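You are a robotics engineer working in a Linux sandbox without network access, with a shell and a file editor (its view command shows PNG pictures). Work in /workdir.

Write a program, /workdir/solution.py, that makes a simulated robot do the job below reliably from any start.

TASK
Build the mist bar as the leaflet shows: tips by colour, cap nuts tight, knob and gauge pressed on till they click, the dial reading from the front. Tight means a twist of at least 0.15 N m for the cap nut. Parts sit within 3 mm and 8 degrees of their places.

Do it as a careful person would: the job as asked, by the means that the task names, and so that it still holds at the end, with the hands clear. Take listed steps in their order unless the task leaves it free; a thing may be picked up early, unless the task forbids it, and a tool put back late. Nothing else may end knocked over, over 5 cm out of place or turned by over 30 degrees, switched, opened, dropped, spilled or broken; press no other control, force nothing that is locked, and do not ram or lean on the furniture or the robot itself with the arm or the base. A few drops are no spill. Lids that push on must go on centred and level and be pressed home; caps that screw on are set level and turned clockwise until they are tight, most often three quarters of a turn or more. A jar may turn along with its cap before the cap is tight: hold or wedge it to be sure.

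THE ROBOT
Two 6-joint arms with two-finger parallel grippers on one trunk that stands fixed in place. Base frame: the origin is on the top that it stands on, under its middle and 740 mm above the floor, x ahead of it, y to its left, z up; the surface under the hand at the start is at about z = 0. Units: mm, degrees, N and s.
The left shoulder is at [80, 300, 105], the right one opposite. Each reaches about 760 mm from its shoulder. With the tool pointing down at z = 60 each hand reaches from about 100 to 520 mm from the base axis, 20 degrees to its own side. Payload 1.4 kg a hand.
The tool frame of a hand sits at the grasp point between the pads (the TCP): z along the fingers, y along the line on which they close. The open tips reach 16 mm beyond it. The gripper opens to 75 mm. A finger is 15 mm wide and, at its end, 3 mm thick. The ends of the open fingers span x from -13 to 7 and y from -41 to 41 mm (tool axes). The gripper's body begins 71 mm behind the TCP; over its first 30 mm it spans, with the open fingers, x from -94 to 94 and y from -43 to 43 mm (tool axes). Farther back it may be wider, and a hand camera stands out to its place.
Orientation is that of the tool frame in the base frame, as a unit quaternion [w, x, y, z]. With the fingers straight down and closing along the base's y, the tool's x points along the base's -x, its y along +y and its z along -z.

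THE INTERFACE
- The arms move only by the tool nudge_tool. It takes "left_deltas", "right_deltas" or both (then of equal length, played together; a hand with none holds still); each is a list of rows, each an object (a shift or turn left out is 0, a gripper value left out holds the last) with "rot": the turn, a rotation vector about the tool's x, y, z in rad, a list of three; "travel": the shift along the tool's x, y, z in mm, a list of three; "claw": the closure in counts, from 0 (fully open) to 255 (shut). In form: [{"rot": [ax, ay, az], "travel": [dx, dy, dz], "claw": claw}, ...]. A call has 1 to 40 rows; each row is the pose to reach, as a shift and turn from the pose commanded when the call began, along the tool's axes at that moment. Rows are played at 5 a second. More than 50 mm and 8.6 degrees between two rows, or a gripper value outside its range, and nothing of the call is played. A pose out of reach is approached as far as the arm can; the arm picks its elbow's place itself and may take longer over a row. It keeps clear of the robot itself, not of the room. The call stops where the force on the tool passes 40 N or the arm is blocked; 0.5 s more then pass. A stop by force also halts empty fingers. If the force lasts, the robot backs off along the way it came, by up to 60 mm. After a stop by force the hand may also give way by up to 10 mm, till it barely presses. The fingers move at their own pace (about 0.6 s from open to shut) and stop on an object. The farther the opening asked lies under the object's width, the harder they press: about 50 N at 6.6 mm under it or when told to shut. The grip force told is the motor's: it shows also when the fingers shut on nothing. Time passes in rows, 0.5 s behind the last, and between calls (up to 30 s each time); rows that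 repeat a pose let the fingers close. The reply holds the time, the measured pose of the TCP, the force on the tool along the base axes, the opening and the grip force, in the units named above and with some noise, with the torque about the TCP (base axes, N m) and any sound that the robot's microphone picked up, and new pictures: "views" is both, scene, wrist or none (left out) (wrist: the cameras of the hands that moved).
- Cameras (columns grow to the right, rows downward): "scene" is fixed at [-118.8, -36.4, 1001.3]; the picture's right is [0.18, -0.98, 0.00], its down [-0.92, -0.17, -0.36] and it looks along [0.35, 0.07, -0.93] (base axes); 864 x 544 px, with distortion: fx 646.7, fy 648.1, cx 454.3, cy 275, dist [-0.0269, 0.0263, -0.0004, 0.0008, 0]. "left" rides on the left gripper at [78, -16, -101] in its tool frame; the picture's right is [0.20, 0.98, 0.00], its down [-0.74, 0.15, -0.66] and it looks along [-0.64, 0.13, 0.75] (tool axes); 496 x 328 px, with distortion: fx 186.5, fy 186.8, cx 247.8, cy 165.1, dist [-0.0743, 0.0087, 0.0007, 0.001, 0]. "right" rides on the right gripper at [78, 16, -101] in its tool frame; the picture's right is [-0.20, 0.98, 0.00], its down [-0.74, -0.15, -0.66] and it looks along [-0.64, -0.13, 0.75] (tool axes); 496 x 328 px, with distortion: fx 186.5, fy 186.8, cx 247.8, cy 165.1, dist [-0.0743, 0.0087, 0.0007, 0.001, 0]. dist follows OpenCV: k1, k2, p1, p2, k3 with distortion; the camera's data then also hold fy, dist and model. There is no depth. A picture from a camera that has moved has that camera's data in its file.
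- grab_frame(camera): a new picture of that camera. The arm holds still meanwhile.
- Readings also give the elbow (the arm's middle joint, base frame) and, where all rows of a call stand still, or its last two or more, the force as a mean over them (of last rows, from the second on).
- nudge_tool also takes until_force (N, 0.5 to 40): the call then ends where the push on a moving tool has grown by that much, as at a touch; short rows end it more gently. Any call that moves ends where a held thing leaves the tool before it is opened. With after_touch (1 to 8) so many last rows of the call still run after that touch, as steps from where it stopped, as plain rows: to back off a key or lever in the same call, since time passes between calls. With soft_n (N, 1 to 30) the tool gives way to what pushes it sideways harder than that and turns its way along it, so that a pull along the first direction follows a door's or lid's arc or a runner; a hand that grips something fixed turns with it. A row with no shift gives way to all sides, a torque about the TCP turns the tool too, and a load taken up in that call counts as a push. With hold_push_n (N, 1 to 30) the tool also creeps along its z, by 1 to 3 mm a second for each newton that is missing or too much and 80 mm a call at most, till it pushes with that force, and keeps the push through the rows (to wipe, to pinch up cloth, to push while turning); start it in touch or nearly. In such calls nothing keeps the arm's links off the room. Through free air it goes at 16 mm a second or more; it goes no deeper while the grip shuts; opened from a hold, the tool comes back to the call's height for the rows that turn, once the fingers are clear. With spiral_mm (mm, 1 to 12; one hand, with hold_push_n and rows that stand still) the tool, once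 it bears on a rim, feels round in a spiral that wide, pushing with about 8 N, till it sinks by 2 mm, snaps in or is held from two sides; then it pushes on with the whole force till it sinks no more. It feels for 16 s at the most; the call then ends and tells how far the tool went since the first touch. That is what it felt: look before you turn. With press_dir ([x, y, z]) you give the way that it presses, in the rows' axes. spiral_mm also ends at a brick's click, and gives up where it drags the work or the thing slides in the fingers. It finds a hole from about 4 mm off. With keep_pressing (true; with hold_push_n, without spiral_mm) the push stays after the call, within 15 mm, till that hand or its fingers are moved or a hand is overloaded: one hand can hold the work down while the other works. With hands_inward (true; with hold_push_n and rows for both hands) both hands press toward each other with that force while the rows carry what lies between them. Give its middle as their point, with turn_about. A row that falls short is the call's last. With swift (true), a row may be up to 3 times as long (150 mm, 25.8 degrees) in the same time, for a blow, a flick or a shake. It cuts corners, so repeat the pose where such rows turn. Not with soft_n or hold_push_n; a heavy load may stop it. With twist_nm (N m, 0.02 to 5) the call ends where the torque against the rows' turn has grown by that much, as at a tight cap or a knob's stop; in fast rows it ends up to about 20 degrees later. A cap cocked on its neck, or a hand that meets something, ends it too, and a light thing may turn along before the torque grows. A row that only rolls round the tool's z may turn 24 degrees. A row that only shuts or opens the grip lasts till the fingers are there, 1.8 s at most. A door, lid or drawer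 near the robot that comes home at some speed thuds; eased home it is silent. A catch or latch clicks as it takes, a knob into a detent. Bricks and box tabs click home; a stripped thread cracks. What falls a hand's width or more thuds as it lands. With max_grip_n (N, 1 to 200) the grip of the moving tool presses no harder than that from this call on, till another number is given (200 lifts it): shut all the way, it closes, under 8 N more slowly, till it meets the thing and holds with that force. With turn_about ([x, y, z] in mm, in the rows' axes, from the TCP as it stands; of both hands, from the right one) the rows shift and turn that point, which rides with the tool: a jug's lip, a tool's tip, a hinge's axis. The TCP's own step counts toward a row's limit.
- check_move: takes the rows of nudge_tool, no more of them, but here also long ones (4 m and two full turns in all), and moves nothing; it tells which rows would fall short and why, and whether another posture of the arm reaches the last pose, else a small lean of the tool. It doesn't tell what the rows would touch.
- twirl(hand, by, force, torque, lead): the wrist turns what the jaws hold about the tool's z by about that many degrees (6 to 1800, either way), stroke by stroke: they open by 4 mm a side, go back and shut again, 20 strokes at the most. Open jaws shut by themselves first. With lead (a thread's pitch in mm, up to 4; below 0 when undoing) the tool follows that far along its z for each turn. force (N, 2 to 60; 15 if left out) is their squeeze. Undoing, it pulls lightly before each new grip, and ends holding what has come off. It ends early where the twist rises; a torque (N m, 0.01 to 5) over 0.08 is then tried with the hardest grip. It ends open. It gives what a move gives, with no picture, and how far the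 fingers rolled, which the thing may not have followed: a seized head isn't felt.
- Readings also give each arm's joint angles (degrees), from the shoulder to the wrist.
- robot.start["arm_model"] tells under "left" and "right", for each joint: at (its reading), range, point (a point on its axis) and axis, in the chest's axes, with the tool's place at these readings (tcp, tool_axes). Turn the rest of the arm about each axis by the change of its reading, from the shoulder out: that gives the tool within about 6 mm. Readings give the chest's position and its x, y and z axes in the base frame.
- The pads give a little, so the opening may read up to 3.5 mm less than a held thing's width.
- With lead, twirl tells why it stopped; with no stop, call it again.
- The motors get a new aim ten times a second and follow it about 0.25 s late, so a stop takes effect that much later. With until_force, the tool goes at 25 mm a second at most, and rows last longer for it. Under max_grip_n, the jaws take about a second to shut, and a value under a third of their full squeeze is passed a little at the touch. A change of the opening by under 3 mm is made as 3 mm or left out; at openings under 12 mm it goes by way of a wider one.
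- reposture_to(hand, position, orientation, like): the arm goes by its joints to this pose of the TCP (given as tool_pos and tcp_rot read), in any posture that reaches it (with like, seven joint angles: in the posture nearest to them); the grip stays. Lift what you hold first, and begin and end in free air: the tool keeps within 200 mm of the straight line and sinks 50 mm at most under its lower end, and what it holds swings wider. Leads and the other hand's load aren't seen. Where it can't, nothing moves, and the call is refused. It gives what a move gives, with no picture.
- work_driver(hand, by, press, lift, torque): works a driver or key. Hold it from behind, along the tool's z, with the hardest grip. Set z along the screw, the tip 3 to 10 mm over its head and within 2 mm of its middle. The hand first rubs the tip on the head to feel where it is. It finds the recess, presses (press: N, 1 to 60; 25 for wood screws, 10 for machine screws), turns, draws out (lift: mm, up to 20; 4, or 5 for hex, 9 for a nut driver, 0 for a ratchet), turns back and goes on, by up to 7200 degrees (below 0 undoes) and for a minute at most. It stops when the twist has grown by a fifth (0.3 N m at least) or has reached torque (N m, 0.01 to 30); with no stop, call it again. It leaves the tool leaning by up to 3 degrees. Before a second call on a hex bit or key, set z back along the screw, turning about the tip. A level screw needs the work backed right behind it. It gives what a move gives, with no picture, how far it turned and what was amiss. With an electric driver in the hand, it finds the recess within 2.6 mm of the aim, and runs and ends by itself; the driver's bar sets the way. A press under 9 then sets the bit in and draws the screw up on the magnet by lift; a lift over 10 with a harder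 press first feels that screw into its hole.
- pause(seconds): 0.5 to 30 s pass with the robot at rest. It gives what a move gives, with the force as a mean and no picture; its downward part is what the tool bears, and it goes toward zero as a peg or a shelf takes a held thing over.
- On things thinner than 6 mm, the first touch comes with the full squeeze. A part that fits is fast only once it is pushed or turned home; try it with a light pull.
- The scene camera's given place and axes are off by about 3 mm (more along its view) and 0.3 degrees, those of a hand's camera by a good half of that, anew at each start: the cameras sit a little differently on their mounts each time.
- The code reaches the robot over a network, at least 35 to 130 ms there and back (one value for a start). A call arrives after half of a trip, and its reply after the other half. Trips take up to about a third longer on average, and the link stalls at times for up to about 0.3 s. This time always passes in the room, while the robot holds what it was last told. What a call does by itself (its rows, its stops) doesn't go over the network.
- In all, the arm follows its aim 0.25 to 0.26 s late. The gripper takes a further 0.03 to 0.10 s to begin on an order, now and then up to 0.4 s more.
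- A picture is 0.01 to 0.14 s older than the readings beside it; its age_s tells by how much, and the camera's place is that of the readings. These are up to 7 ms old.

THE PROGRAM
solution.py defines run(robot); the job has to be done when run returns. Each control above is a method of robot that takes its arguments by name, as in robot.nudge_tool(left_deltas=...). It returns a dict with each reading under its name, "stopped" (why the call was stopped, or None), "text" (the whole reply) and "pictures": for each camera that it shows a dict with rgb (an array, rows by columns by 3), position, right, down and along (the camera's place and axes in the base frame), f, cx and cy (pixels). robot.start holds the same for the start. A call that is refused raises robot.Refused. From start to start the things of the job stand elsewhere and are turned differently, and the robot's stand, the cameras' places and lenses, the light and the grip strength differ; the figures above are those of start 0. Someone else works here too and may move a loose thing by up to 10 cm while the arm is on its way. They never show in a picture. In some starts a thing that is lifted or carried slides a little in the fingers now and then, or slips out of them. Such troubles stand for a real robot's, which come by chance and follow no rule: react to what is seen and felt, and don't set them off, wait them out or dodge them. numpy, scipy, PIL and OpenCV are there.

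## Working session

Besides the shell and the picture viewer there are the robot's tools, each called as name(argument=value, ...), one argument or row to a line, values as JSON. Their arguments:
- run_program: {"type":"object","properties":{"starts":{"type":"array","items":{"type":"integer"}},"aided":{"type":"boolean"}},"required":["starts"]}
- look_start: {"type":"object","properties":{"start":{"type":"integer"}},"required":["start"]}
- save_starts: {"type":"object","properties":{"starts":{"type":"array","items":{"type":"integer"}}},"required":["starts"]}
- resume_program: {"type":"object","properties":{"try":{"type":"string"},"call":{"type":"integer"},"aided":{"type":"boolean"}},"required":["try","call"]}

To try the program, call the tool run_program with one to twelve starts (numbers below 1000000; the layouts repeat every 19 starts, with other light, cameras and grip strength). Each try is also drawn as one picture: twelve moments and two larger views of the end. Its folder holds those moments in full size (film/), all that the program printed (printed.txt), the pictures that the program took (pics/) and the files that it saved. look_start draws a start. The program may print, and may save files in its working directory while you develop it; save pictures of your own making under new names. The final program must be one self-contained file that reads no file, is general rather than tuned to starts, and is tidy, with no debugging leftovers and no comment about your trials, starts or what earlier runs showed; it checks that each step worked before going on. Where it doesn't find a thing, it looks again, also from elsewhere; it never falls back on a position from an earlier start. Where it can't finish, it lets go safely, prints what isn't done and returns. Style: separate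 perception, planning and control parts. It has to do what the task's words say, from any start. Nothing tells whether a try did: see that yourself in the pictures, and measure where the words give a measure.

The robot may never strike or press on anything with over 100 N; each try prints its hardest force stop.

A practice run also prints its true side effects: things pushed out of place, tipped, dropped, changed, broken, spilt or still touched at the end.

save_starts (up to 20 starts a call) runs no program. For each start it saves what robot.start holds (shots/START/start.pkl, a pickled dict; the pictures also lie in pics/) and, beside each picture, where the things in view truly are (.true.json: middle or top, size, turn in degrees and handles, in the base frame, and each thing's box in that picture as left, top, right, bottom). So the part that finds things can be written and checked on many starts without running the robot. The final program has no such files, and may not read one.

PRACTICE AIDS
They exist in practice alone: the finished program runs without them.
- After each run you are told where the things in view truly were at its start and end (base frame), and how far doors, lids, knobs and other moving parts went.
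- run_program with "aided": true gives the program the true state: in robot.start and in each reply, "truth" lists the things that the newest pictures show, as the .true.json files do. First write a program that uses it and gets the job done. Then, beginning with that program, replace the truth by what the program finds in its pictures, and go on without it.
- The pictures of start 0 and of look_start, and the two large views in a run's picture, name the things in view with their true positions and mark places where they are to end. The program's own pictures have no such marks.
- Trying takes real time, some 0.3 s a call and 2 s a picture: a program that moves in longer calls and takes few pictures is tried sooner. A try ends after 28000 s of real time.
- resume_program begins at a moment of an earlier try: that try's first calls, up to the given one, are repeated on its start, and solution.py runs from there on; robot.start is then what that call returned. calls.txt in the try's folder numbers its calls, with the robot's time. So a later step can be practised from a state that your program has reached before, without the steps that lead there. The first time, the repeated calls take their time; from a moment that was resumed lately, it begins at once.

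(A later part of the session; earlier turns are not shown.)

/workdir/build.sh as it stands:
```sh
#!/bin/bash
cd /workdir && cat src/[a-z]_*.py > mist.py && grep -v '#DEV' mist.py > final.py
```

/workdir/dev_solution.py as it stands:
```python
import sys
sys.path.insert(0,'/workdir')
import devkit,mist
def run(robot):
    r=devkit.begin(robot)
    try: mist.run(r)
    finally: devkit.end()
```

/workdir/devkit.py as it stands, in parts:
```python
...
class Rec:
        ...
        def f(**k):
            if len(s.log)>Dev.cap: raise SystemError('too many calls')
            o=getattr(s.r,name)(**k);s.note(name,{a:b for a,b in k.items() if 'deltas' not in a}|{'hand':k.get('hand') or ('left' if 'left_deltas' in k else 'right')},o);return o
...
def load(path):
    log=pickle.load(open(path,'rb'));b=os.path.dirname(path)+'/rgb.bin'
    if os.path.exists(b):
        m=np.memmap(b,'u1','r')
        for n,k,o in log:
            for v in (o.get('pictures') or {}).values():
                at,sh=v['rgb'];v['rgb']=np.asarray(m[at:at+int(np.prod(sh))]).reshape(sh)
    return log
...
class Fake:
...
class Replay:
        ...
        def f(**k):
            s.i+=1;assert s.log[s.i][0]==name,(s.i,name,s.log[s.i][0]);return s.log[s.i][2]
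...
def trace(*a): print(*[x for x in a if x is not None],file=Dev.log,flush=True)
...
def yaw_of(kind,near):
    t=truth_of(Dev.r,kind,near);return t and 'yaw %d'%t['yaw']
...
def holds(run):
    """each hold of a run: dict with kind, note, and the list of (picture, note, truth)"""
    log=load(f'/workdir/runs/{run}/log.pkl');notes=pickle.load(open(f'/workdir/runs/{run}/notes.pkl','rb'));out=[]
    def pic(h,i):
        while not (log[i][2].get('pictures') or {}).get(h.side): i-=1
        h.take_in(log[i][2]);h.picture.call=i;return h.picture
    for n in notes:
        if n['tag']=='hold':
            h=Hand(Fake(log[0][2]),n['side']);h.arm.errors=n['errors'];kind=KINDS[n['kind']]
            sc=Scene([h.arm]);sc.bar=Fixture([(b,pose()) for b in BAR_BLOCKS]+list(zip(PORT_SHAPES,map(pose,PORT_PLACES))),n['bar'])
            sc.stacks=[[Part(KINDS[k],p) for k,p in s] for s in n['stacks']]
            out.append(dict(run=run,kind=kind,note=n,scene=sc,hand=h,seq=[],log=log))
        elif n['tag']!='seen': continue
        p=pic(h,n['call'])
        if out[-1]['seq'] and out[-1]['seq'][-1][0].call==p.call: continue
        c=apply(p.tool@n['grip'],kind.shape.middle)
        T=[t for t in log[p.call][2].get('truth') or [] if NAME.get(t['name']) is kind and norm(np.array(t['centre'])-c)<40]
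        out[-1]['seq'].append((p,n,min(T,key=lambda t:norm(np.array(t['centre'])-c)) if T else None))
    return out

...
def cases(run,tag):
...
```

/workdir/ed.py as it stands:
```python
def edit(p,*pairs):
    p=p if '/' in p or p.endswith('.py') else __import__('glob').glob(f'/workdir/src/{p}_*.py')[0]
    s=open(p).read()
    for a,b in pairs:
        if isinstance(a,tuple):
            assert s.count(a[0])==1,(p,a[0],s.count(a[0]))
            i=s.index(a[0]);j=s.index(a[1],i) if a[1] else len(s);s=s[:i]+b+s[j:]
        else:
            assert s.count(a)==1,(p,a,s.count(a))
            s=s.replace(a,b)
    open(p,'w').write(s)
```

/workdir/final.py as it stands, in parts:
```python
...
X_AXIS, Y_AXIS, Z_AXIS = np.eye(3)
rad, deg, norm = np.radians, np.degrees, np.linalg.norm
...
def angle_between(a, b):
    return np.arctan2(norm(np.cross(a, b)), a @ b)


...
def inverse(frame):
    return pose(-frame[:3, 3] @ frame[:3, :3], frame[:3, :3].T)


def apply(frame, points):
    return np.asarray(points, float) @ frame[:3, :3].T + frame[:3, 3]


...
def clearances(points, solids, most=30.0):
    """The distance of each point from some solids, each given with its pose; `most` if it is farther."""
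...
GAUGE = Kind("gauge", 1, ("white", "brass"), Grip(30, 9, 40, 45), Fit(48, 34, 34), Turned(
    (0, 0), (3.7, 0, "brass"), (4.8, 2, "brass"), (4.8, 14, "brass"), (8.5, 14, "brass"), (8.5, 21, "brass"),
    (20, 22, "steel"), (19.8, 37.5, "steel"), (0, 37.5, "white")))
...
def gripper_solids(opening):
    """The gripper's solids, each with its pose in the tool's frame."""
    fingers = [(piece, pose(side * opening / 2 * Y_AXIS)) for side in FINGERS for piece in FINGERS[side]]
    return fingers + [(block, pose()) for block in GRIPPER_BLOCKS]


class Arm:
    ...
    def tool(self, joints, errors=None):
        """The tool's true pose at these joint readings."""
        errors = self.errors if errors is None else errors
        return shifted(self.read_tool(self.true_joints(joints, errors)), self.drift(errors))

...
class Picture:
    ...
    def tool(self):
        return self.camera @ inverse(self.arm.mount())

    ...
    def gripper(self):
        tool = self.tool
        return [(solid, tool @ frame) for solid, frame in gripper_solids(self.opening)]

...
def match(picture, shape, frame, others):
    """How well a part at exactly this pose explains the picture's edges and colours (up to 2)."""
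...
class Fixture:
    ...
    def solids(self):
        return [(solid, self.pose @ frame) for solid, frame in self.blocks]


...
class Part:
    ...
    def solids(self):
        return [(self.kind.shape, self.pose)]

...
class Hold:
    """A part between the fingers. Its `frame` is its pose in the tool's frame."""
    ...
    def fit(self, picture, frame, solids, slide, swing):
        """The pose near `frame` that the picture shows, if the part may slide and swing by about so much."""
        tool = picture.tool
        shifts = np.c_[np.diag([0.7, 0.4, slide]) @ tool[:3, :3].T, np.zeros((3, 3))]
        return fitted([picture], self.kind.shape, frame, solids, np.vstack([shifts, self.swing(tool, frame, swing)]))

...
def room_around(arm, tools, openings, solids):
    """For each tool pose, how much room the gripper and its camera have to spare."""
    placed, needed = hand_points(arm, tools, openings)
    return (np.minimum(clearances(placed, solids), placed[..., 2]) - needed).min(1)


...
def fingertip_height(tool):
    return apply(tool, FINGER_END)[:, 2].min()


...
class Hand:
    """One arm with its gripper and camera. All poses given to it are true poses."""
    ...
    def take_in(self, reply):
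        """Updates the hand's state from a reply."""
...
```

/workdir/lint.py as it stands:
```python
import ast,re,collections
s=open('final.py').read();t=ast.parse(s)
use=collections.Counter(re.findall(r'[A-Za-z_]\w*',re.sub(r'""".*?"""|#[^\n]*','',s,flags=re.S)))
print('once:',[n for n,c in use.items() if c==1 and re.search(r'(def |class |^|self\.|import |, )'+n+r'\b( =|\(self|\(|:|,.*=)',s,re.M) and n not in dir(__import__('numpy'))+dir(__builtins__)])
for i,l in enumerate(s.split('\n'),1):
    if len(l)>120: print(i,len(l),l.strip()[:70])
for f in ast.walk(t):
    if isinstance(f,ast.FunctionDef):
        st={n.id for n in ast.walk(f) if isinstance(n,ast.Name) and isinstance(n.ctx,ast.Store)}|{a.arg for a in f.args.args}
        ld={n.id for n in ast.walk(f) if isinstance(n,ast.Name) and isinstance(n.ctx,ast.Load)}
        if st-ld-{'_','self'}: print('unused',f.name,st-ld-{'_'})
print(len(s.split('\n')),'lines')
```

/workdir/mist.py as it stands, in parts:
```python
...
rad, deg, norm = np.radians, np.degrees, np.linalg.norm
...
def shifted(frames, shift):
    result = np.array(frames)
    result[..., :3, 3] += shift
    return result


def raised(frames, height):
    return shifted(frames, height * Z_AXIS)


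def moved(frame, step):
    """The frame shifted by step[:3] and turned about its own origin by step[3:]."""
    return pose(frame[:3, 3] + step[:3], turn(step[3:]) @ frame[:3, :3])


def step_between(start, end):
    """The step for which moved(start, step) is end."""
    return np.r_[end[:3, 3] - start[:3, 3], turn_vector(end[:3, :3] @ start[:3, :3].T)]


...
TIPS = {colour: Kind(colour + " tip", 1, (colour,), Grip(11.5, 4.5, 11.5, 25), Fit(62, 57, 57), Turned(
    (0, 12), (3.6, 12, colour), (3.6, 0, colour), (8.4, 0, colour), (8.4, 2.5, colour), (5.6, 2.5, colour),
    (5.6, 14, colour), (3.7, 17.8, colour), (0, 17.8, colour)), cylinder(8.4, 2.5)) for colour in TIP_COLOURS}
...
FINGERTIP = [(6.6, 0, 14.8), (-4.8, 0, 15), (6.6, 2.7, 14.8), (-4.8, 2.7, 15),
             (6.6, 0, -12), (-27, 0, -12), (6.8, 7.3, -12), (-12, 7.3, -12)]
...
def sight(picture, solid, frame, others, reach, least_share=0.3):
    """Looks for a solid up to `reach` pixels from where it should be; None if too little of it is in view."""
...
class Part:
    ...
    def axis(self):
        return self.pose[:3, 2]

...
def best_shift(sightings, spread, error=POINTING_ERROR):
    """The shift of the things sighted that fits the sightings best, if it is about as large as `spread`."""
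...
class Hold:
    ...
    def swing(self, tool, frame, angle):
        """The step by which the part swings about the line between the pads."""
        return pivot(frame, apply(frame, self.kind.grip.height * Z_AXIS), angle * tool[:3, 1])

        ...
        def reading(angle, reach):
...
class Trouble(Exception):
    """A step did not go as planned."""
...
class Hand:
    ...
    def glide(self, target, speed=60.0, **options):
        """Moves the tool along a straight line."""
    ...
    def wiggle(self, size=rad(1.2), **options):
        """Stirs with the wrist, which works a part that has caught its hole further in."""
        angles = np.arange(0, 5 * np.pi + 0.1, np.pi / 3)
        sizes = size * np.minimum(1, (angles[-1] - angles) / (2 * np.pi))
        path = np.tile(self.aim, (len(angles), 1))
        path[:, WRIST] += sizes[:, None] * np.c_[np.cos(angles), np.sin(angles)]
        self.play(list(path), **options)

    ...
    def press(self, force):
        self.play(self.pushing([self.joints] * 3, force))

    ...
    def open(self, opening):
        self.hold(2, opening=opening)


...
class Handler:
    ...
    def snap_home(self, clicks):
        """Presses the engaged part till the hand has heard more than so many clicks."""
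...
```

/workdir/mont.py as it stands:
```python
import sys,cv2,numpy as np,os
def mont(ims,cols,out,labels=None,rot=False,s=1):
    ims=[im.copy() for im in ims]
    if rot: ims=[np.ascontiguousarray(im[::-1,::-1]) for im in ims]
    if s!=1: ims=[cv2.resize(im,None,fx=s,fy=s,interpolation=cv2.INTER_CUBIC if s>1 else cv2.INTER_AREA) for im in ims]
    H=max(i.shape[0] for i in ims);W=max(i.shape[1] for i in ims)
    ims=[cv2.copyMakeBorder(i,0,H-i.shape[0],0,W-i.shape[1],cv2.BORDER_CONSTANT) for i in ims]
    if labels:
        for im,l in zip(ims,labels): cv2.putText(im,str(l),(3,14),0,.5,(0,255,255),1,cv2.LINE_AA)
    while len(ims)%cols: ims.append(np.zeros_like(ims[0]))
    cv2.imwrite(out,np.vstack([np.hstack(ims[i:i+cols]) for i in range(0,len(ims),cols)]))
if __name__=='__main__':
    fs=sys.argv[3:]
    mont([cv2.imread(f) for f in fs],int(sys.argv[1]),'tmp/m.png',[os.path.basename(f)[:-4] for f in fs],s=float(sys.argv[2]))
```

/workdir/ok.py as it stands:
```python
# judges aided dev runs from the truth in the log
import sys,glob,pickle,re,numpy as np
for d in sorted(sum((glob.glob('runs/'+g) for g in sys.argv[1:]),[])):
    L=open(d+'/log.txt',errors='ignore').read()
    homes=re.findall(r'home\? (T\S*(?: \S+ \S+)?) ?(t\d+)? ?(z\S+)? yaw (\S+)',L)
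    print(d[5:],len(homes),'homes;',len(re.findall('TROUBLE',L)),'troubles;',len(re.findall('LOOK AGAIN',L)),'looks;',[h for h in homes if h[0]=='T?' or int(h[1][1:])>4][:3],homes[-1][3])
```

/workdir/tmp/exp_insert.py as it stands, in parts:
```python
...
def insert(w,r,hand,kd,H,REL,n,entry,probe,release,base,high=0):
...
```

View /workdir/tmp/m.png

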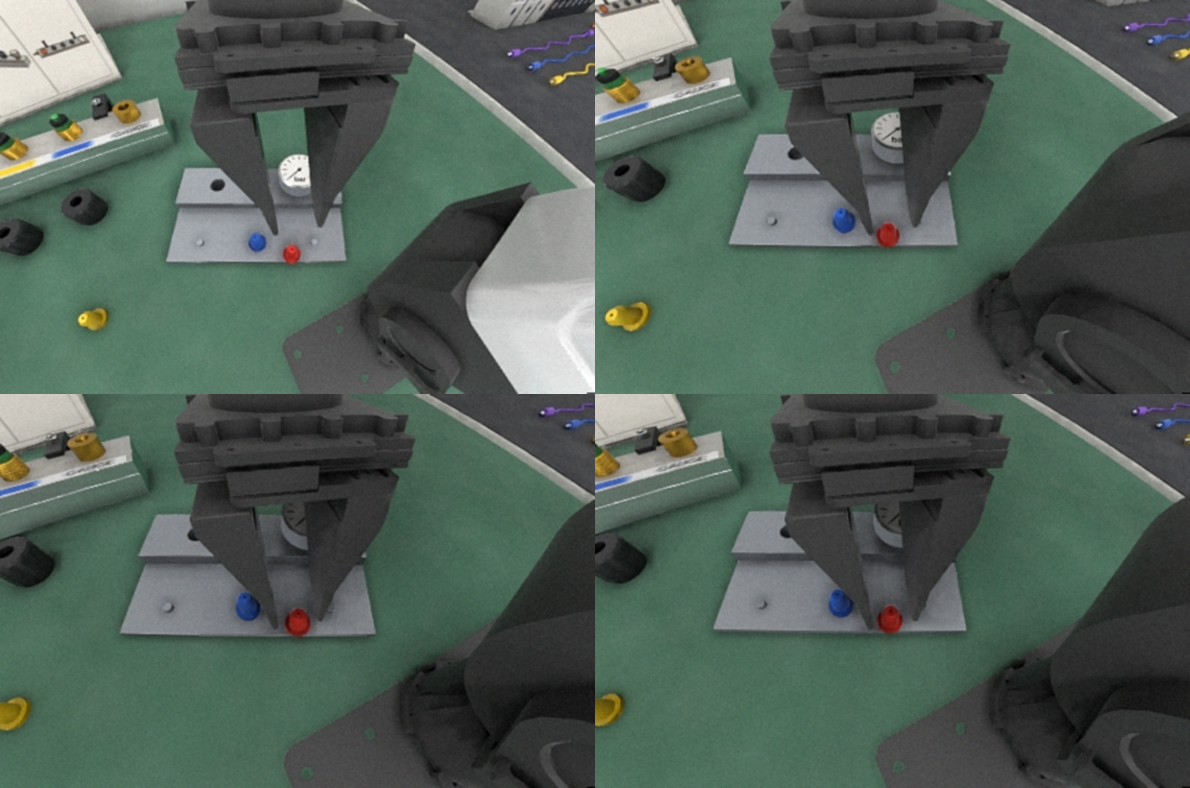

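```bash
cd /workdir; sed -n 752,778p final.py; sed -n 234,264p final.py; cat > tmp/t1.py <<'E'
import sys; sys.path.insert(0,'/workdir')
from devkit import *
for run,calls_ in (('049_start91',(219,220)),('049_start72',(320,321))):
    log=load(f'runs/{run}/log.pkl')
    for p,part,sc,t,n in cases(run,'track'):
        if p.call==calls_[0]-1:
            g=[x for x in sc.loose if x.kind is GAUGE][0]
            h=Hand(Fake(log[0][2]),'right');h.arm.errors=n['errors']
            for c in calls_:
                h.take_in(log[c][2]);T=h.tool
                rim=apply(g.pose,np.c_[19.8*np.cos(np.arange(0,6.3,.05)),19.8*np.sin(np.arange(0,6.3,.05)),np.full(126,37.5)])
                d=clearances(rim,[(s,T@f) for s,f in gripper_solids(h.opening)])
                print(run,c,'tip h %.1f'%fingertip_height(T),'room',room_around(h.arm,T[None],(h.opening,),g.solids()),'rim dist %.1f'%d.min(),apply(inverse(T),rim[d.argmin()]),'gauge',g.middle)
import glob
for run in ['049_start72','049_start91','048_start72','048_start129']+['044_start%d'%k for k in range(61,71)]:
    out=[];seen=set()
    for p,part,sc,t,n in cases(run,'slip'):
        if part.kind is not GAUGE or t is None or p.call in seen: continue
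        seen.add(p.call)
        if len(out)>=7: break
        hold=Hold.__new__(Hold);hold.kind=GAUGE;hold.frame=n['frame']
        F=p.tool@hold.frame;S=sc.solids()
        for _ in range(3): F=hold.fit(p,F,S,0.7,0.15)
        out.append('%d:%.0f>%.0f(%.2f)'%(t['tilt'],deg(angle_between(part.axis,Z_AXIS)),deg(angle_between(F[:3,2],Z_AXIS)),match(p,GAUGE.shape,F,S+p.gripper())))
    print(run,*out)
E
python tmp/t1.py
```

```text
def fitted(pictures, shape, frame, solids, motions):
    """The pose near `frame` whose outline lies on the edges in some pictures.

    `motions` are the steps that the pose may take, each of about its likely size.
    """
    def edges_in(picture, reach):
        """For each edge point, its offset, its weight, and how it moves with each motion."""
        outline = outline_of(picture, shape, moved(frame, amounts @ motions), solids + picture.gripper())
        if len(outline.pixels) < 10:
            return np.zeros((0, 2 + len(motions)))
        _, slopes = jacobian(lambda each: (picture.pixels(apply(moved(frame, each @ motions), outline.points))
                                           * outline.normals).sum(1), amounts)
        return np.column_stack([*edge_offsets(picture, outline.pixels, outline.normals, reach), slopes])

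    amounts = np.zeros(len(motions))
    for reach in (2.5, 1.5, 1.5):
        edges, step = np.vstack([edges_in(picture, reach) for picture in pictures]), 0 * amounts
        offsets, weights, slopes = edges[:, 0], edges[:, 1], edges[:, 2:]
        for _ in range(4):
            trust = weights / (1 + ((offsets - slopes @ step) / 0.7) ** 2)
            step = np.linalg.solve(slopes.T @ (trust[:, None] * slopes) + np.eye(len(step)),
                                   slopes.T @ (trust * offsets) - amounts)
        amounts = amounts + step
    return moved(frame, amounts @ motions)


    def distance(self, points):
        """Signed distance from the nearest face's plane."""
        return (points @ self.planes[:, :3].T + self.planes[:, 3]).max(-1)

    def surface(self, gap):
        """Points that cover the surface, at most about `gap` apart."""
        points = [self.corners[self.hull.vertices]]
        for triangle in self.corners[self.hull.simplices]:
            count = int(np.ceil(norm(triangle - np.roll(triangle, 1, 0), axis=1).max() / gap))
            weights = [(i, j, count - i - j) for i in range(count + 1) for j in range(count + 1 - i)]
            points.append(np.array(weights) @ triangle / count)
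        points = np.vstack(points)
        _, kept = np.unique((points / gap).round(), axis=0, return_index=True)
        return np.vstack([self.corners[self.hull.vertices], points[kept]])


def box(xs, ys, zs):
    return Convex(list(itertools.product(xs, ys, zs)))


def cylinder(radius, height):
    return Turned((0, 0), (radius, 0, None), (radius, height, None), (0, height, None))


def clearances(points, solids, most=30.0):
    """The distance of each point from some solids, each given with its pose; `most` if it is farther."""
    flat = points.reshape(-1, 3)
    least, low, high = np.full(len(flat), most), flat.min(0), flat.max(0)
    for solid, frame in solids:
        middle, reach = apply(frame, solid.middle), solid.bound + most
        if norm(middle - middle.clip(low, high)) < reach:
049_start91 219 tip h 9.4 room [2.97] rim dist 3.7 [-44.53 -18.2  -24.65] gauge [ 216.03 -279.12   22.75]
049_start91 220 tip h 7.1 room [0.75] rim dist 2.3 [-49.91 -15.86 -32.04] gauge [ 216.03 -279.12   22.75]
049_start72 320 tip h 9.6 room [2.69] rim dist 3.2 [-44.57 -17.53 -25.39] gauge [ 215.7  -279.55   22.75]
049_start72 321 tip h 8.2 room [1.01] rim dist 2.1 [-49.11 -15.41 -31.58] gauge [ 215.7  -279.55   22.75]
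049_start72 12:0>5(1.15) 12:0>1(1.11) 2:1>1(1.35) 1:0>2(1.19) 0:0>2(1.39)
049_start91 12:0>11(1.30) 12:0>2(1.25) 2:0>1(1.46) 0:0>1(1.28) 0:0>2(1.37)
048_start72 0:0>1(1.26) 1:0>0(1.17)
048_start129 0:0>1(1.36) 0:0>2(1.29)
044_start61 0:0>1(1.28) 0:0>0(1.25)
044_start62 0:0>1(1.29) 0:0>0(1.26)
044_start63 1:0>1(1.30) 1:0>2(1.34)
044_start64 0:0>1(1.33) 0:0>0(1.27)
044_start65 1:0>1(1.24) 1:1>1(1.33)
044_start66 1:0>1(1.16) 1:0>1(1.24)
044_start67 0:0>1(1.08) 1:0>2(1.35)
044_start68 1:0>1(1.30) 1:0>0(1.23)
044_start69 0:0>1(1.28) 2:0>5(1.02)
044_start70 0:1>0(1.27) 0:0>1(1.30)
```

```bash
cd /workdir; cat > tmp/t2.py <<'E'
import sys; sys.path.insert(0,'/workdir')
from devkit import *
for run in ['049_start72','049_start91','048_start72','048_start129','048_start148']+['044_start%d'%k for k in (61,63,65,67,69,70)]:
    seen=set()
    for p,part,sc,t,n in cases(run,'slip'):
        if part.kind is not GAUGE or t is None or p.call in seen or len(seen)>=(3 if '049' in run else 2): continue
        seen.add(p.call)
        hold=Hold.__new__(Hold);hold.kind=GAUGE;hold.frame=n['frame'];S=sc.solids();out=[]
        for a in (-20,-13,-7,0,7,13,20):
            F=p.tool@hold.frame;F=moved(F,hold.swing(p.tool,F,rad(a)))
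            s=sight(p,GAUGE.shape,F,S+p.gripper(),4)
            if s: F=shifted(F,best_shift([s],(1,1,2)))
            for _ in range(2): F=hold.fit(p,F,S,1.5,0.06)
            out.append('%3.0f(%.2f)'%(deg(step_between(p.tool@hold.frame,F)[3:]@p.tool[:3,1]),match(p,GAUGE.shape,F,S+p.gripper())))
        print(run[:3],run[9:],'t%2d'%t['tilt'],*out)
E
python tmp/t2.py
```

```text
049 72 t12 -22(0.96)  -5(1.15)  -5(1.15)  -5(1.15)   6(1.07)  14(1.01)  18(0.98)
049 72 t12 -13(1.29) -13(1.29) -13(1.30)  -1(1.10)   4(1.10)   9(1.10)  18(1.01)
049 72 t 2 -20(1.02) -20(1.01)  -0(1.35)  -0(1.35)   2(1.26)  14(1.06)  16(1.02)
049 91 t12 -14(1.27) -12(1.31)  -9(1.30)  -1(1.20)   4(1.15)  12(1.01)  20(1.03)
049 91 t12 -12(1.42) -12(1.43) -12(1.42)  -2(1.24)   1(1.16)  12(1.14)  18(1.04)
049 91 t 2 -20(1.25) -17(1.25)  -1(1.46)  -1(1.46)  -1(1.33)  11(1.13)  23(1.05)
048 72 t 0 -30(1.03)  -1(1.25)  -1(1.26)  -1(1.26)   7(1.04)  14(1.08)  19(0.95)
048 72 t 1 -29(0.95)  -2(1.15)  -2(1.15)   0(1.17)  11(0.94)  12(1.06)  21(0.88)
048 129 t 0 -30(1.16)  -1(1.36)  -1(1.36)  -1(1.36)   6(1.10)  11(0.99)  24(0.98)
048 129 t 0 -16(0.93)  -2(1.30)  -2(1.29)  -2(1.29)   8(1.03)  10(1.02)  22(0.92)
048 148 t 0 -29(0.94) -15(0.88)  -1(1.14)  -1(1.13)   8(1.08)  13(1.09)  19(0.95)
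048 148 t 0 -29(0.92)  -3(1.12)  -2(1.16)  -2(1.16)   8(1.09)  15(1.03)  22(0.93)
044 61 t 0 -29(1.04)  -2(1.30)  -1(1.29)  -1(1.29)   2(1.18)  16(1.01)  19(0.94)
044 61 t 0 -29(1.14)  -0(1.26)  -1(1.21)  -0(1.25)   9(1.03)  10(1.02)  21(0.94)
044 63 t 1 -30(1.18) -25(1.05)  -1(1.30)  -1(1.30)   7(1.02)  10(1.12)  22(0.97)
044 63 t 1 -29(1.15)  -2(1.34)  -2(1.35)  -2(1.35)   5(1.05)  12(1.04)  16(1.06)
044 65 t 1 -21(0.96)  -2(1.22)  -1(1.24)  -1(1.24)   3(1.01)  13(1.05)  19(0.88)
044 65 t 1 -31(1.11)  -2(1.33)  -1(1.33)  -1(1.33)   5(0.98)  12(0.91)  19(0.93)
044 67 t 0 -28(0.97)  -1(1.00)  -1(1.08)   1(1.10)  10(1.03)  12(1.00)  20(0.84)
044 67 t 1 -30(1.20)  -2(1.35)  -2(1.35)  -2(1.35)   8(1.10)   9(1.14)  22(1.04)
044 69 t 0 -30(1.11)  -2(1.29)  -1(1.28)  -1(1.28)  -0(1.21)  13(1.04)  20(0.93)
044 69 t 2 -24(0.88)  -3(1.19)  -3(1.18)  -3(1.19)   5(1.02)  12(0.84)  18(0.78)
044 70 t 0 -30(1.02) -19(0.89)  -1(1.27)  -1(1.27)   6(1.00)  13(1.04)  20(0.90)
044 70 t 0 -29(1.01) -11(0.86)  -1(1.31)  -1(1.31)   7(1.04)  10(1.01)  17(0.92)
```

```bash
cd /workdir; grep -a "  press \|TROUBLE\|^knob\|^gauge" runs/049_*/log.txt | cut -c1-100; grep -n "FINGER_SHANK" src/*.py | cut -c1-150; grep -n "def follow_slip" -A26 src/e_things.py | grep -v DEV | head -30
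```

```text
runs/049_start72/log.txt:TROUBLE the seal jams 240
runs/049_start72/log.txt:knob 0 left -45/0 -15/0 cost 0.3 [390.24 276.21   9.  ] -> [376.5  114.68  
runs/049_start72/log.txt:  press 5 depth 11.4
runs/049_start72/log.txt:  press 10 depth 12.0
runs/049_start72/log.txt:gauge 4 right -26/0 0/0 cost 0.1 [ 215.7  -279.55   22.75] -> [ 376.9  -135
runs/049_start72/log.txt:  press 5 depth 6.9
runs/049_start72/log.txt:  press 10 depth 7.9
runs/049_start72/log.txt:TROUBLE the gauge does not click 846
runs/049_start72/log.txt:gauge 4 right 13/0 30/0 cost 1.1 [ 287.87 -367.22   18.75] -> [ 376.9  -135
runs/049_start72/log.txt:  press 5 depth 12.9
runs/049_start72/log.txt:  press 10 depth 14.1
runs/049_start91/log.txt:knob 0 left 0/0 -15/0 cost 0.1 [391.02 275.87   9.  ] -> [376.36 114.97  48
runs/049_start91/log.txt:  press 5 depth 10.8
runs/049_start91/log.txt:  press 10 depth 11.8
runs/049_start91/log.txt:gauge 4 right -25/0 0/0 cost 0.1 [ 216.03 -279.12   22.75] -> [ 376.92 -135
runs/049_start91/log.txt:TROUBLE the gauge can't be set down the way it is held 769
runs/049_start91/log.txt:gauge 4 right 13/0 30/0 cost 1.1 [ 290.18 -368.34   18.75] -> [ 376.92 -135
runs/049_start91/log.txt:  press 5 depth 12.9
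runs/049_start91/log.txt:  press 10 depth 14.3
src/b_models.py:108:FINGER_SHANK = FINGERTIP[4:] + [(7, 0, -62), (-76, 0, -62), (7, 28, -62), (-76, 14, -62)]
src/b_models.py:109:FINGERS = {side: [Convex(np.array(corners) * (1, side, 1)) for corners in (FINGERTIP, FINGER_SHANK)]
477:    def follow_slip(self, picture, solids):
478-        """Takes note of any slide or swing in the fingers. Tells whether the picture shows the part."""
479-        tool, shape, others = picture.tool, self.kind.shape, solids + picture.gripper()
480-
481-        def reading(angle, reach):
482-            frame = moved(tool @ self.frame, self.swing(tool, tool @ self.frame, angle))
483-            seen = sight(picture, shape, frame, others, reach) if reach else None
484-            if seen:
485-                frame = shifted(frame, best_shift([seen], (1, 1, 2)))
486-            frame = self.fit(picture, frame, solids, 0.7, 0.02 if angle else 1e-4)
487-            doubt = (0.35 if self.kind in TIPS.values() else 0.12) * bool(angle) + 0.4 * abs(angle) + 0.01 * reach
488-            return match(picture, shape, frame, others) - doubt, frame
489-
490-        readings = [reading(0, 0), reading(0, 4)] + [reading(angle, 0) for angle in self.SWINGS]
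491-        if max(readings, key=score_of)[0] < FAIR_SCORE:
492-            readings += [reading(angle, 12) for angle in (0, *self.SWINGS)]
493-        score, frame = max(readings, key=score_of)
494-        step = step_between(tool @ self.frame, frame)
496-        if score < POOR_SCORE:
497-            return False
498-        self.frame = inverse(tool) @ frame
499-        self.height_known &= norm(step[:3]) < 1.5 and norm(step[3:]) < 0.05
500-        return True
501-
502-    def seen_in(self, picture, solids):
503-        """The part's pose as the picture shows it; None if it is not there."""
```

```bash
cd /workdir; python - <<'E'
from ed import edit
edit('b',("FINGER_SHANK = FINGERTIP[4:] + [(7, 0, -62), (-76, 0, -62), (7, 28, -62), (-76, 14, -62)]",
"FINGER_SHANK = FINGERTIP[4:] + [(-45, 0, -25), (-45, 6, -25), (7, 0, -62), (-76, 0, -62), (7, 28, -62), (-76, 14, -62)]"))
edit('e',("""            doubt = (0.35 if self.kind in TIPS.values() else 0.12) * bool(angle) + 0.4 * abs(angle) + 0.01 * reach
            return match(picture, shape, frame, others) - doubt, frame

        readings = [reading(0, 0), reading(0, 4)] + [reading(angle, 0) for angle in self.SWINGS]
""","""            return match(picture, shape, frame, others) - self.doubt(angle) - 0.01 * reach, frame

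        readings = [reading(0, 0), reading(0, 4)] + [reading(angle, 0) for angle in self.SWINGS]
"""),
("""    def follow_slip(self, picture, solids):
""","""    def doubt(self, angle):
        \"\"\"How much better a swing has to match the picture to be believed. Small parts mislead most.\"\"\"
        if self.kind is GAUGE:
            return 0.03 * bool(angle) + 0.25 * abs(angle)
        return (0.35 if self.kind in TIPS.values() else 0.12) * bool(angle) + 0.4 * abs(angle)

    def follow_slip(self, picture, solids):
"""))
edit('i',(("    def snap_home(self, clicks):","    def stroke_from"),'''    def snap_home(self, clicks):
        """Presses the engaged part till the hand has heard more than so many clicks. A cocked one is not forced."""
        hand, way = self.hand, self.kind.fit.entry - self.kind.fit.seat
        hand.glide(raised(hand.tool, self.depth - way), 15)
        for force in (5, 10, 15, 19, 23, 27, 31, 34):
            if hand.clicks > clicks:
                trace('  snapped before', force, yaw_of(self.kind, self.hand.tool[:3, 3]))  #DEV
                return
            if self.depth < way - 4 and force > 15:
                raise Trouble(f"the {self.kind.name} jams")
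            if self.depth < way - 4 and force > 5:
                hand.wiggle()
            hand.press(force)
            if force < 16: trace('  press', force, 'depth %.1f' % self.depth)  #DEV
        if hand.clicks == clicks:
            raise Trouble(f"the {self.kind.name} does not click")

'''))
E
./build.sh; python lint.py; cat > tmp/t3.py <<'E'
import sys,glob,os; sys.path.insert(0,'/workdir')
from devkit import *
new=Hold.doubt
def old(s,a): return 0.12*bool(a)+0.4*abs(a)
runs=[os.path.basename(d) for d in sorted(glob.glob('runs/04[0-9]_*')+glob.glob('runs/03[4-9]_*')) if os.path.exists(d+'/rgb.bin') and os.path.exists(d+'/notes.pkl')]
n_=0
for run in runs:
    seen=set()
    try:
      for p,part,sc,t,n in cases(run,'slip'):
        if part.kind is not GAUGE or t is None or p.call in seen: continue
        seen.add(p.call);out=[]
        for f in (old,new):
            Hold.doubt=f;hold=Hold.__new__(Hold);hold.kind=GAUGE;hold.frame=n['frame'];hold.height_known=False
            mist.trace=lambda *a:None;mist.truth=lambda *a:None
            hold.follow_slip(p,sc.solids());out.append(deg(angle_between((p.tool@hold.frame)[:3,2],Z_AXIS)))
        n_+=1
        if abs(out[0]-out[1])>1 or abs(out[1]-t['tilt'])>4: print(run,p.call,'true',t['tilt'],'old %.0f new %.0f'%tuple(out))
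    except Exception as e: print(run,'ERR',repr(e)[:60])
print(n_,len(runs))
E
time python tmp/t3.py
```

```text
once: ['run']
2524 lines
034_start34 711 true 5 old 0 new 5
035_start41 770 true 9 old 0 new 0
035_start41 812 true 170 old 179 new 179
035_start41 817 true 84 old 93 new 86
035_start41 899 true 8 old 0 new 0
035_start41 945 true 2 old 3 new 9
035_start42 803 true 1 old 2 new 5
035_start42 865 true 38 old 53 new 53
035_start42 869 true 18 old 3 new 3
035_start42 905 true 0 old 0 new 3
035_start43 782 true 42 old 53 new 40
035_start43 992 true 1 old 41 new 41
035_start43 996 true 39 old 1 new 6
035_start43 1018 true 21 old 3 new 3
035_start44 861 true 0 old 0 new 4
035_start44 1332 true 1 old 90 new 90
035_start44 1337 true 91 old 1 new 1
035_start44 1341 true 46 old 0 new 0
035_start44 1440 true 0 old 0 new 5
037_start47 1060 true 2 old 0 new 4
037_start48 880 true 89 old 90 new 96
037_start48 885 true 1 old 1 new 7
037_start48 910 true 1 old 0 new 4
037_start49 938 true 1 old 0 new 3
037_start50 868 true 1 old 0 new 4
037_start51 908 true 168 old 53 new 53
037_start51 913 true 168 old 1 new 1
037_start52 850 true 52 old 53 new 98
037_start52 854 true 21 old 48 new 48
037_start52 1039 true 1 old 0 new 4
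037_start52 1101 true 26 old 3 new 3
039_start39 89 true 1 old 0 new 3
041_start53 1275 true 1 old 0 new 3
041_start55 1012 true 3 old 2 new 9
041_start55 1035 true 1 old 0 new 4
041_start56 680 true 72 old 53 new 53
041_start56 684 true 23 old 5 new 5
041_start56 786 true 1 old 0 new 3
048_start129 39 true 0 old 0 new 3
049_start72 799 true 12 old 0 new 0
049_start72 803 true 12 old 0 new 0
049_start72 901 true 0 old 0 new 3
049_start91 697 true 12 old 0 new 8
049_start91 701 true 12 old 0 new 12
235 50
real	3m33.618s
user	3m27.358s
sys	0m1.937s
```

```bash
cd /workdir; cat > tmp/t4.py <<'E'
import sys,glob,os; sys.path.insert(0,'/workdir')
from devkit import *
from multiprocessing import Pool
runs=[os.path.basename(d) for d in sorted(glob.glob('runs/04[0-9]_*')+glob.glob('runs/03[4-9]_*')) if os.path.exists(d+'/rgb.bin') and os.path.exists(d+'/notes.pkl')]
def one(run):
    seen=set();R=[]
    for p,part,sc,t,n in cases(run,'slip'):
        if part.kind is not GAUGE or t is None or p.call in seen or t['tilt']>15 or part.axis[2]<0.95 or len(seen)>5: continue
        seen.add(p.call)
        hold=Hold.__new__(Hold);hold.kind=GAUGE;hold.frame=n['frame'];S=sc.solids();O=S+p.gripper();F0=p.tool@hold.frame
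        def rd(a,reach,slide,swing,k):
            F=moved(F0,hold.swing(p.tool,F0,rad(a)))
            s=sight(p,GAUGE.shape,F,O,reach) if reach else None
            if s: F=shifted(F,best_shift([s],(1,1,2)))
            for _ in range(k): F=hold.fit(p,F,S,slide,swing)
            return match(p,GAUGE.shape,F,O),deg(angle_between(F[:3,2],Z_AXIS)),abs(step_between(F0,F)[3:]@p.tool[:3,1])
        R.append(dict(run=run,call=p.call,true=t['tilt'],base=[rd(0,0,.7,1e-4,1),rd(0,4,.7,1e-4,1)],
            A=[rd(a,4,1.5,.06,2) for a in (-20,-13,-7,7,13,20)],B=[rd(a,4,.7,.06,1) for a in (-20,-13,-7,7,13,20)]))
    return R
with Pool(2) as P: R=sum(P.map(one,runs),[])
pickle.dump(R,open('tmp/t4.pkl','wb'))
E
time python tmp/t4.py; cat > tmp/t5.py <<'E'
import pickle,numpy as np
R=pickle.load(open('tmp/t4.pkl','rb'));print(len(R))
for key in 'AB':
  for d0,d1 in ((0.08,.1),(0.12,0),(0.12,.1),(0.12,.4)):
    bad=[]
    for r in R:
        c=[(r['base'][0][0],r['base'][0][1]),(r['base'][1][0]-.04,r['base'][1][1])]+[(s-d0-d1*a,t) for s,t,a in r[key]]
        t=max(c)[1]
        if abs(t-r['true'])>3.5: bad.append('%s/%s:%d>%d'%(r['run'][1:3],r['run'][9:],r['true'],t))
    print(key,d0,d1,bad)
E
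python tmp/t5.py
```

```text
135
A 0.08 0.1 ['35/41:8>0', '35/42:1>13', '37/48:1>6', '37/52:2>8', '41/55:3>13', '49/72:12>0']
A 0.12 0 ['35/41:8>0', '35/42:1>13', '37/52:2>8', '41/55:3>14', '49/72:12>0']
A 0.12 0.1 ['35/41:8>0', '41/55:3>13', '49/72:12>0']
A 0.12 0.4 ['35/41:8>0', '49/72:12>0', '49/72:12>0', '49/91:12>0']
B 0.08 0.1 ['35/41:8>0', '35/44:0>3', '41/55:3>14', '49/72:12>0']
B 0.12 0 ['35/41:8>0', '41/55:3>14', '49/72:12>0']
B 0.12 0.1 ['35/41:8>0', '41/55:3>14', '49/72:12>0']
B 0.12 0.4 ['34/34:12>0', '34/34:5>0', '35/41:8>0', '49/72:12>0', '49/72:12>0', '49/91:12>0', '49/91:12>0']
real	0m59.611s
user	1m55.116s
sys	0m1.214s
```

```bash
cd /workdir; cp bak/src_1600/e_things.py src/e_things.py; ./build.sh; python lint.py; diff bak/final_044.py final.py; cp dev_solution.py solution.py
```

```text
once: ['run']
2519 lines
375c375
< FINGER_SHANK = FINGERTIP[4:] + [(7, 0, -62), (-76, 0, -62), (7, 28, -62), (-76, 14, -62)]
---
> FINGER_SHANK = FINGERTIP[4:] + [(-45, 0, -25), (-45, 6, -25), (7, 0, -62), (-76, 0, -62), (7, 28, -62), (-76, 14, -62)]
2343,2344c2343,2345
<         """Presses the engaged part till the hand has heard more than so many clicks."""
<         self.hand.glide(raised(self.hand.tool, self.depth + self.kind.fit.seat - self.kind.fit.entry), 15)
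---
>         """Presses the engaged part till the hand has heard more than so many clicks. A cocked one is not forced."""
>         hand, way = self.hand, self.kind.fit.entry - self.kind.fit.seat
>         hand.glide(raised(hand.tool, self.depth - way), 15)
2346c2347
<             if self.hand.clicks > clicks:
---
>             if hand.clicks > clicks:
2348,2349c2349,2354
<             self.hand.press(force)
<         if self.hand.clicks == clicks:
---
>             if self.depth < way - 4 and force > 15:
>                 raise Trouble(f"the {self.kind.name} jams")
>             if self.depth < way - 4 and force > 5:
>                 hand.wiggle()
>             hand.press(force)
>         if hand.clicks == clicks:
```

run_program(
  starts=[72,91],
  aided=true,
)

```text
start 72: the program ran to its end; ended at 1490 s after 830 calls; force stops 0; side effects: none; picture: runs/050_start72/film.png
truly, at the start (base frame, mm): green strainer middle [155.0, 194.0, 18.0], turned -177.0 degrees; black seal middle [232.0, 245.0, 14.0], turned -90.0 degrees; red spray tip middle [155.0, -241.0, 13.0], turned -152.0 degrees; green strainer middle [195.0, 9.0, 18.0], turned 89.0 degrees; black seal middle [232.0, 190.0, 14.0], turned -90.0 degrees; yellow spray tip middle [176.0, -65.0, 9.0], turned -82.0 degrees; green strainer middle [375.0, 212.0, 18.0], turned -165.0 degrees; black seal middle [232.0, 135.0, 14.0], turned -90.0 degrees; blue spray tip middle [179.0, -216.0, 13.0], turned -115.0 degrees; brass valve spool middle [160.0, 131.0, 19.0], turned -12.0 degrees; cap nut middle [291.0, 54.0, 13.0], turned -100.0 degrees; cap nut middle [283.0, 1.0, 13.0], turned -76.0 degrees; cap nut middle [288.0, -67.0, 13.0], turned -75.0 degrees; orange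 valve knob middle [392.0, 276.0, 9.0], turned -105.0 degrees; pressure gauge middle [216.0, -278.0, 23.0], turned -115.0 degrees; strainer board middle [258.0, 190.0, 9.0], turned -90.0 degrees
truly, at the end (base frame, mm): red spray tip middle [377.0, 50.0, 66.0], turned -54.0 degrees; yellow spray tip middle [377.0, -10.0, 66.0], turned -101.0 degrees; blue spray tip middle [376.0, -70.0, 66.0], turned 119.0 degrees; cap nut middle [377.0, 50.0, 51.0], turned -147.0 degrees; cap nut middle [377.0, -70.0, 51.0], turned -172.0 degrees; cap nut middle [377.0, -10.0, 51.0], turned -134.0 degrees; orange valve knob middle [377.0, 115.0, 57.0], turned -120.0 degrees; pressure gauge middle [377.0, -135.0, 53.0], turned -90.0 degrees; tip board middle [208.0, -230.0, 7.0], turned -115.0 degrees; strainer board middle [258.0, 190.0, 9.0], turned -90.0 degrees; leaflet middle [586.0, 108.0, 133.0], turned -80.0 degrees
Trying again, as the seal jams.

start 91: the program ran to its end; ended at 1359 s after 753 calls; force stops 0; side effects: none; picture: runs/050_start91/film.png
truly, at the start (base frame, mm): red spray tip middle [155.0, -241.0, 13.0], turned -152.0 degrees; green strainer middle [195.0, 9.0, 18.0], turned 89.0 degrees; yellow spray tip middle [176.0, -65.0, 9.0], turned -82.0 degrees; green strainer middle [375.0, 212.0, 18.0], turned -165.0 degrees; black seal middle [232.0, 135.0, 14.0], turned -90.0 degrees; blue spray tip middle [179.0, -216.0, 13.0], turned -115.0 degrees; brass valve spool middle [160.0, 131.0, 19.0], turned -12.0 degrees; cap nut middle [291.0, 54.0, 13.0], turned -100.0 degrees; cap nut middle [283.0, 1.0, 13.0], turned -76.0 degrees; cap nut middle [288.0, -67.0, 13.0], turned -75.0 degrees; orange valve knob middle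 [392.0, 276.0, 9.0], turned -105.0 degrees; pressure gauge middle [216.0, -278.0, 23.0], turned -115.0 degrees; strainer board middle [258.0, 190.0, 9.0], turned -90.0 degrees; tip board middle [208.0, -230.0, 7.0], turned -115.0 degrees; leaflet middle [586.0, 108.0, 133.0], turned -80.0 degrees
truly, at the end (base frame, mm): red spray tip middle [377.0, 50.0, 66.0], turned -69.0 degrees; yellow spray tip middle [377.0, -10.0, 66.0], turned -98.0 degrees; blue spray tip middle [377.0, -70.0, 66.0], turned 114.0 degrees; cap nut middle [377.0, 50.0, 51.0], turned -148.0 degrees; cap nut middle [377.0, -70.0, 51.0], turned -94.0 degrees; cap nut middle [377.0, -10.0, 51.0], turned -151.0 degrees; orange valve knob middle [377.0, 115.0, 57.0], turned -90.0 degrees; pressure gauge middle [377.0, -135.0, 53.0], turned -89.0 degrees; tip board middle [208.0, -230.0, 7.0], turned -115.0 degrees; strainer board middle [258.0, 190.0, 9.0], turned -90.0 degrees; leaflet middle [586.0, 108.0, 133.0], turned -80.0 degrees
Trying again, as the left hand does not reach far enough.
```

```bash
cd /workdir; cp bak/final_044.py solution.py; python ok.py '050*'; for d in runs/050_*; do echo == $d; grep -a "^red tip\|  press \|snapped\|TROUBLE\|^gauge" $d/log.txt | cut -c1-70;  grep -a -A1 "^gauge" $d/log.txt | tail -1 | cut -c1-80; done
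```

```text
050_start72 15 homes; 1 troubles; 1 looks; [] -90
050_start91 15 homes; 1 troubles; 1 looks; [] -89
== runs/050_start72
TROUBLE the seal jams 236
red tip 1 right -15/-12 60/-12 cost 9.4 [ 154.9  -241.88   12.89] -> [
red tip 1 left -60/10 -30/10 cost 1.6 [221.95 -35.25   8.9 ] -> [376.5
  press 5 depth 11.0
  press 10 depth 11.6
  press 15 depth 12.1
  snapped before 27 yaw -120
gauge 4 right -25/0 0/0 cost 0.1 [ 216.09 -279.26   22.75] -> [ 376.88
  press 5 depth 13.0
  press 10 depth 14.4
  press 15 depth 15.3
  snapped before 23 yaw -90
   track 1.86 (-0.7 0.2 -0.0) T(0.5 0.8 0.3) t0 z4-42
== runs/050_start91
red tip 1 left -135/30 -30/30 cost 19.0 [ 154.99 -242.4    12.89] -> [
TROUBLE the left hand does not reach far enough 227
red tip 1 right -15/-12 60/-12 cost 10.8 [ 155.64 -241.67   12.89] -> 
red tip 1 left -60/10 -60/10 cost 2.7 [223.15 -33.68   8.9 ] -> [376.7
  press 5 depth 11.8
  press 10 depth 12.5
  press 15 depth 13.3
  snapped before 27 yaw -90
gauge 4 right -25/0 0/0 cost 0.1 [ 216.14 -278.9    22.75] -> [ 377.12
  press 5 depth 13.5
  press 10 depth 14.3
  press 15 depth 15.9
  snapped before 23 yaw -89
   track 1.85 (-0.5 0.3 -0.0) T(0.2 0.4 0.2) t0 z4-42
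```

```bash
cd /workdir; cp final.py solution.py; cp final.py bak/final_051.py; cp -r src bak/src_051; grep -c "DEV\|trace(" solution.py
```

```text
0
```

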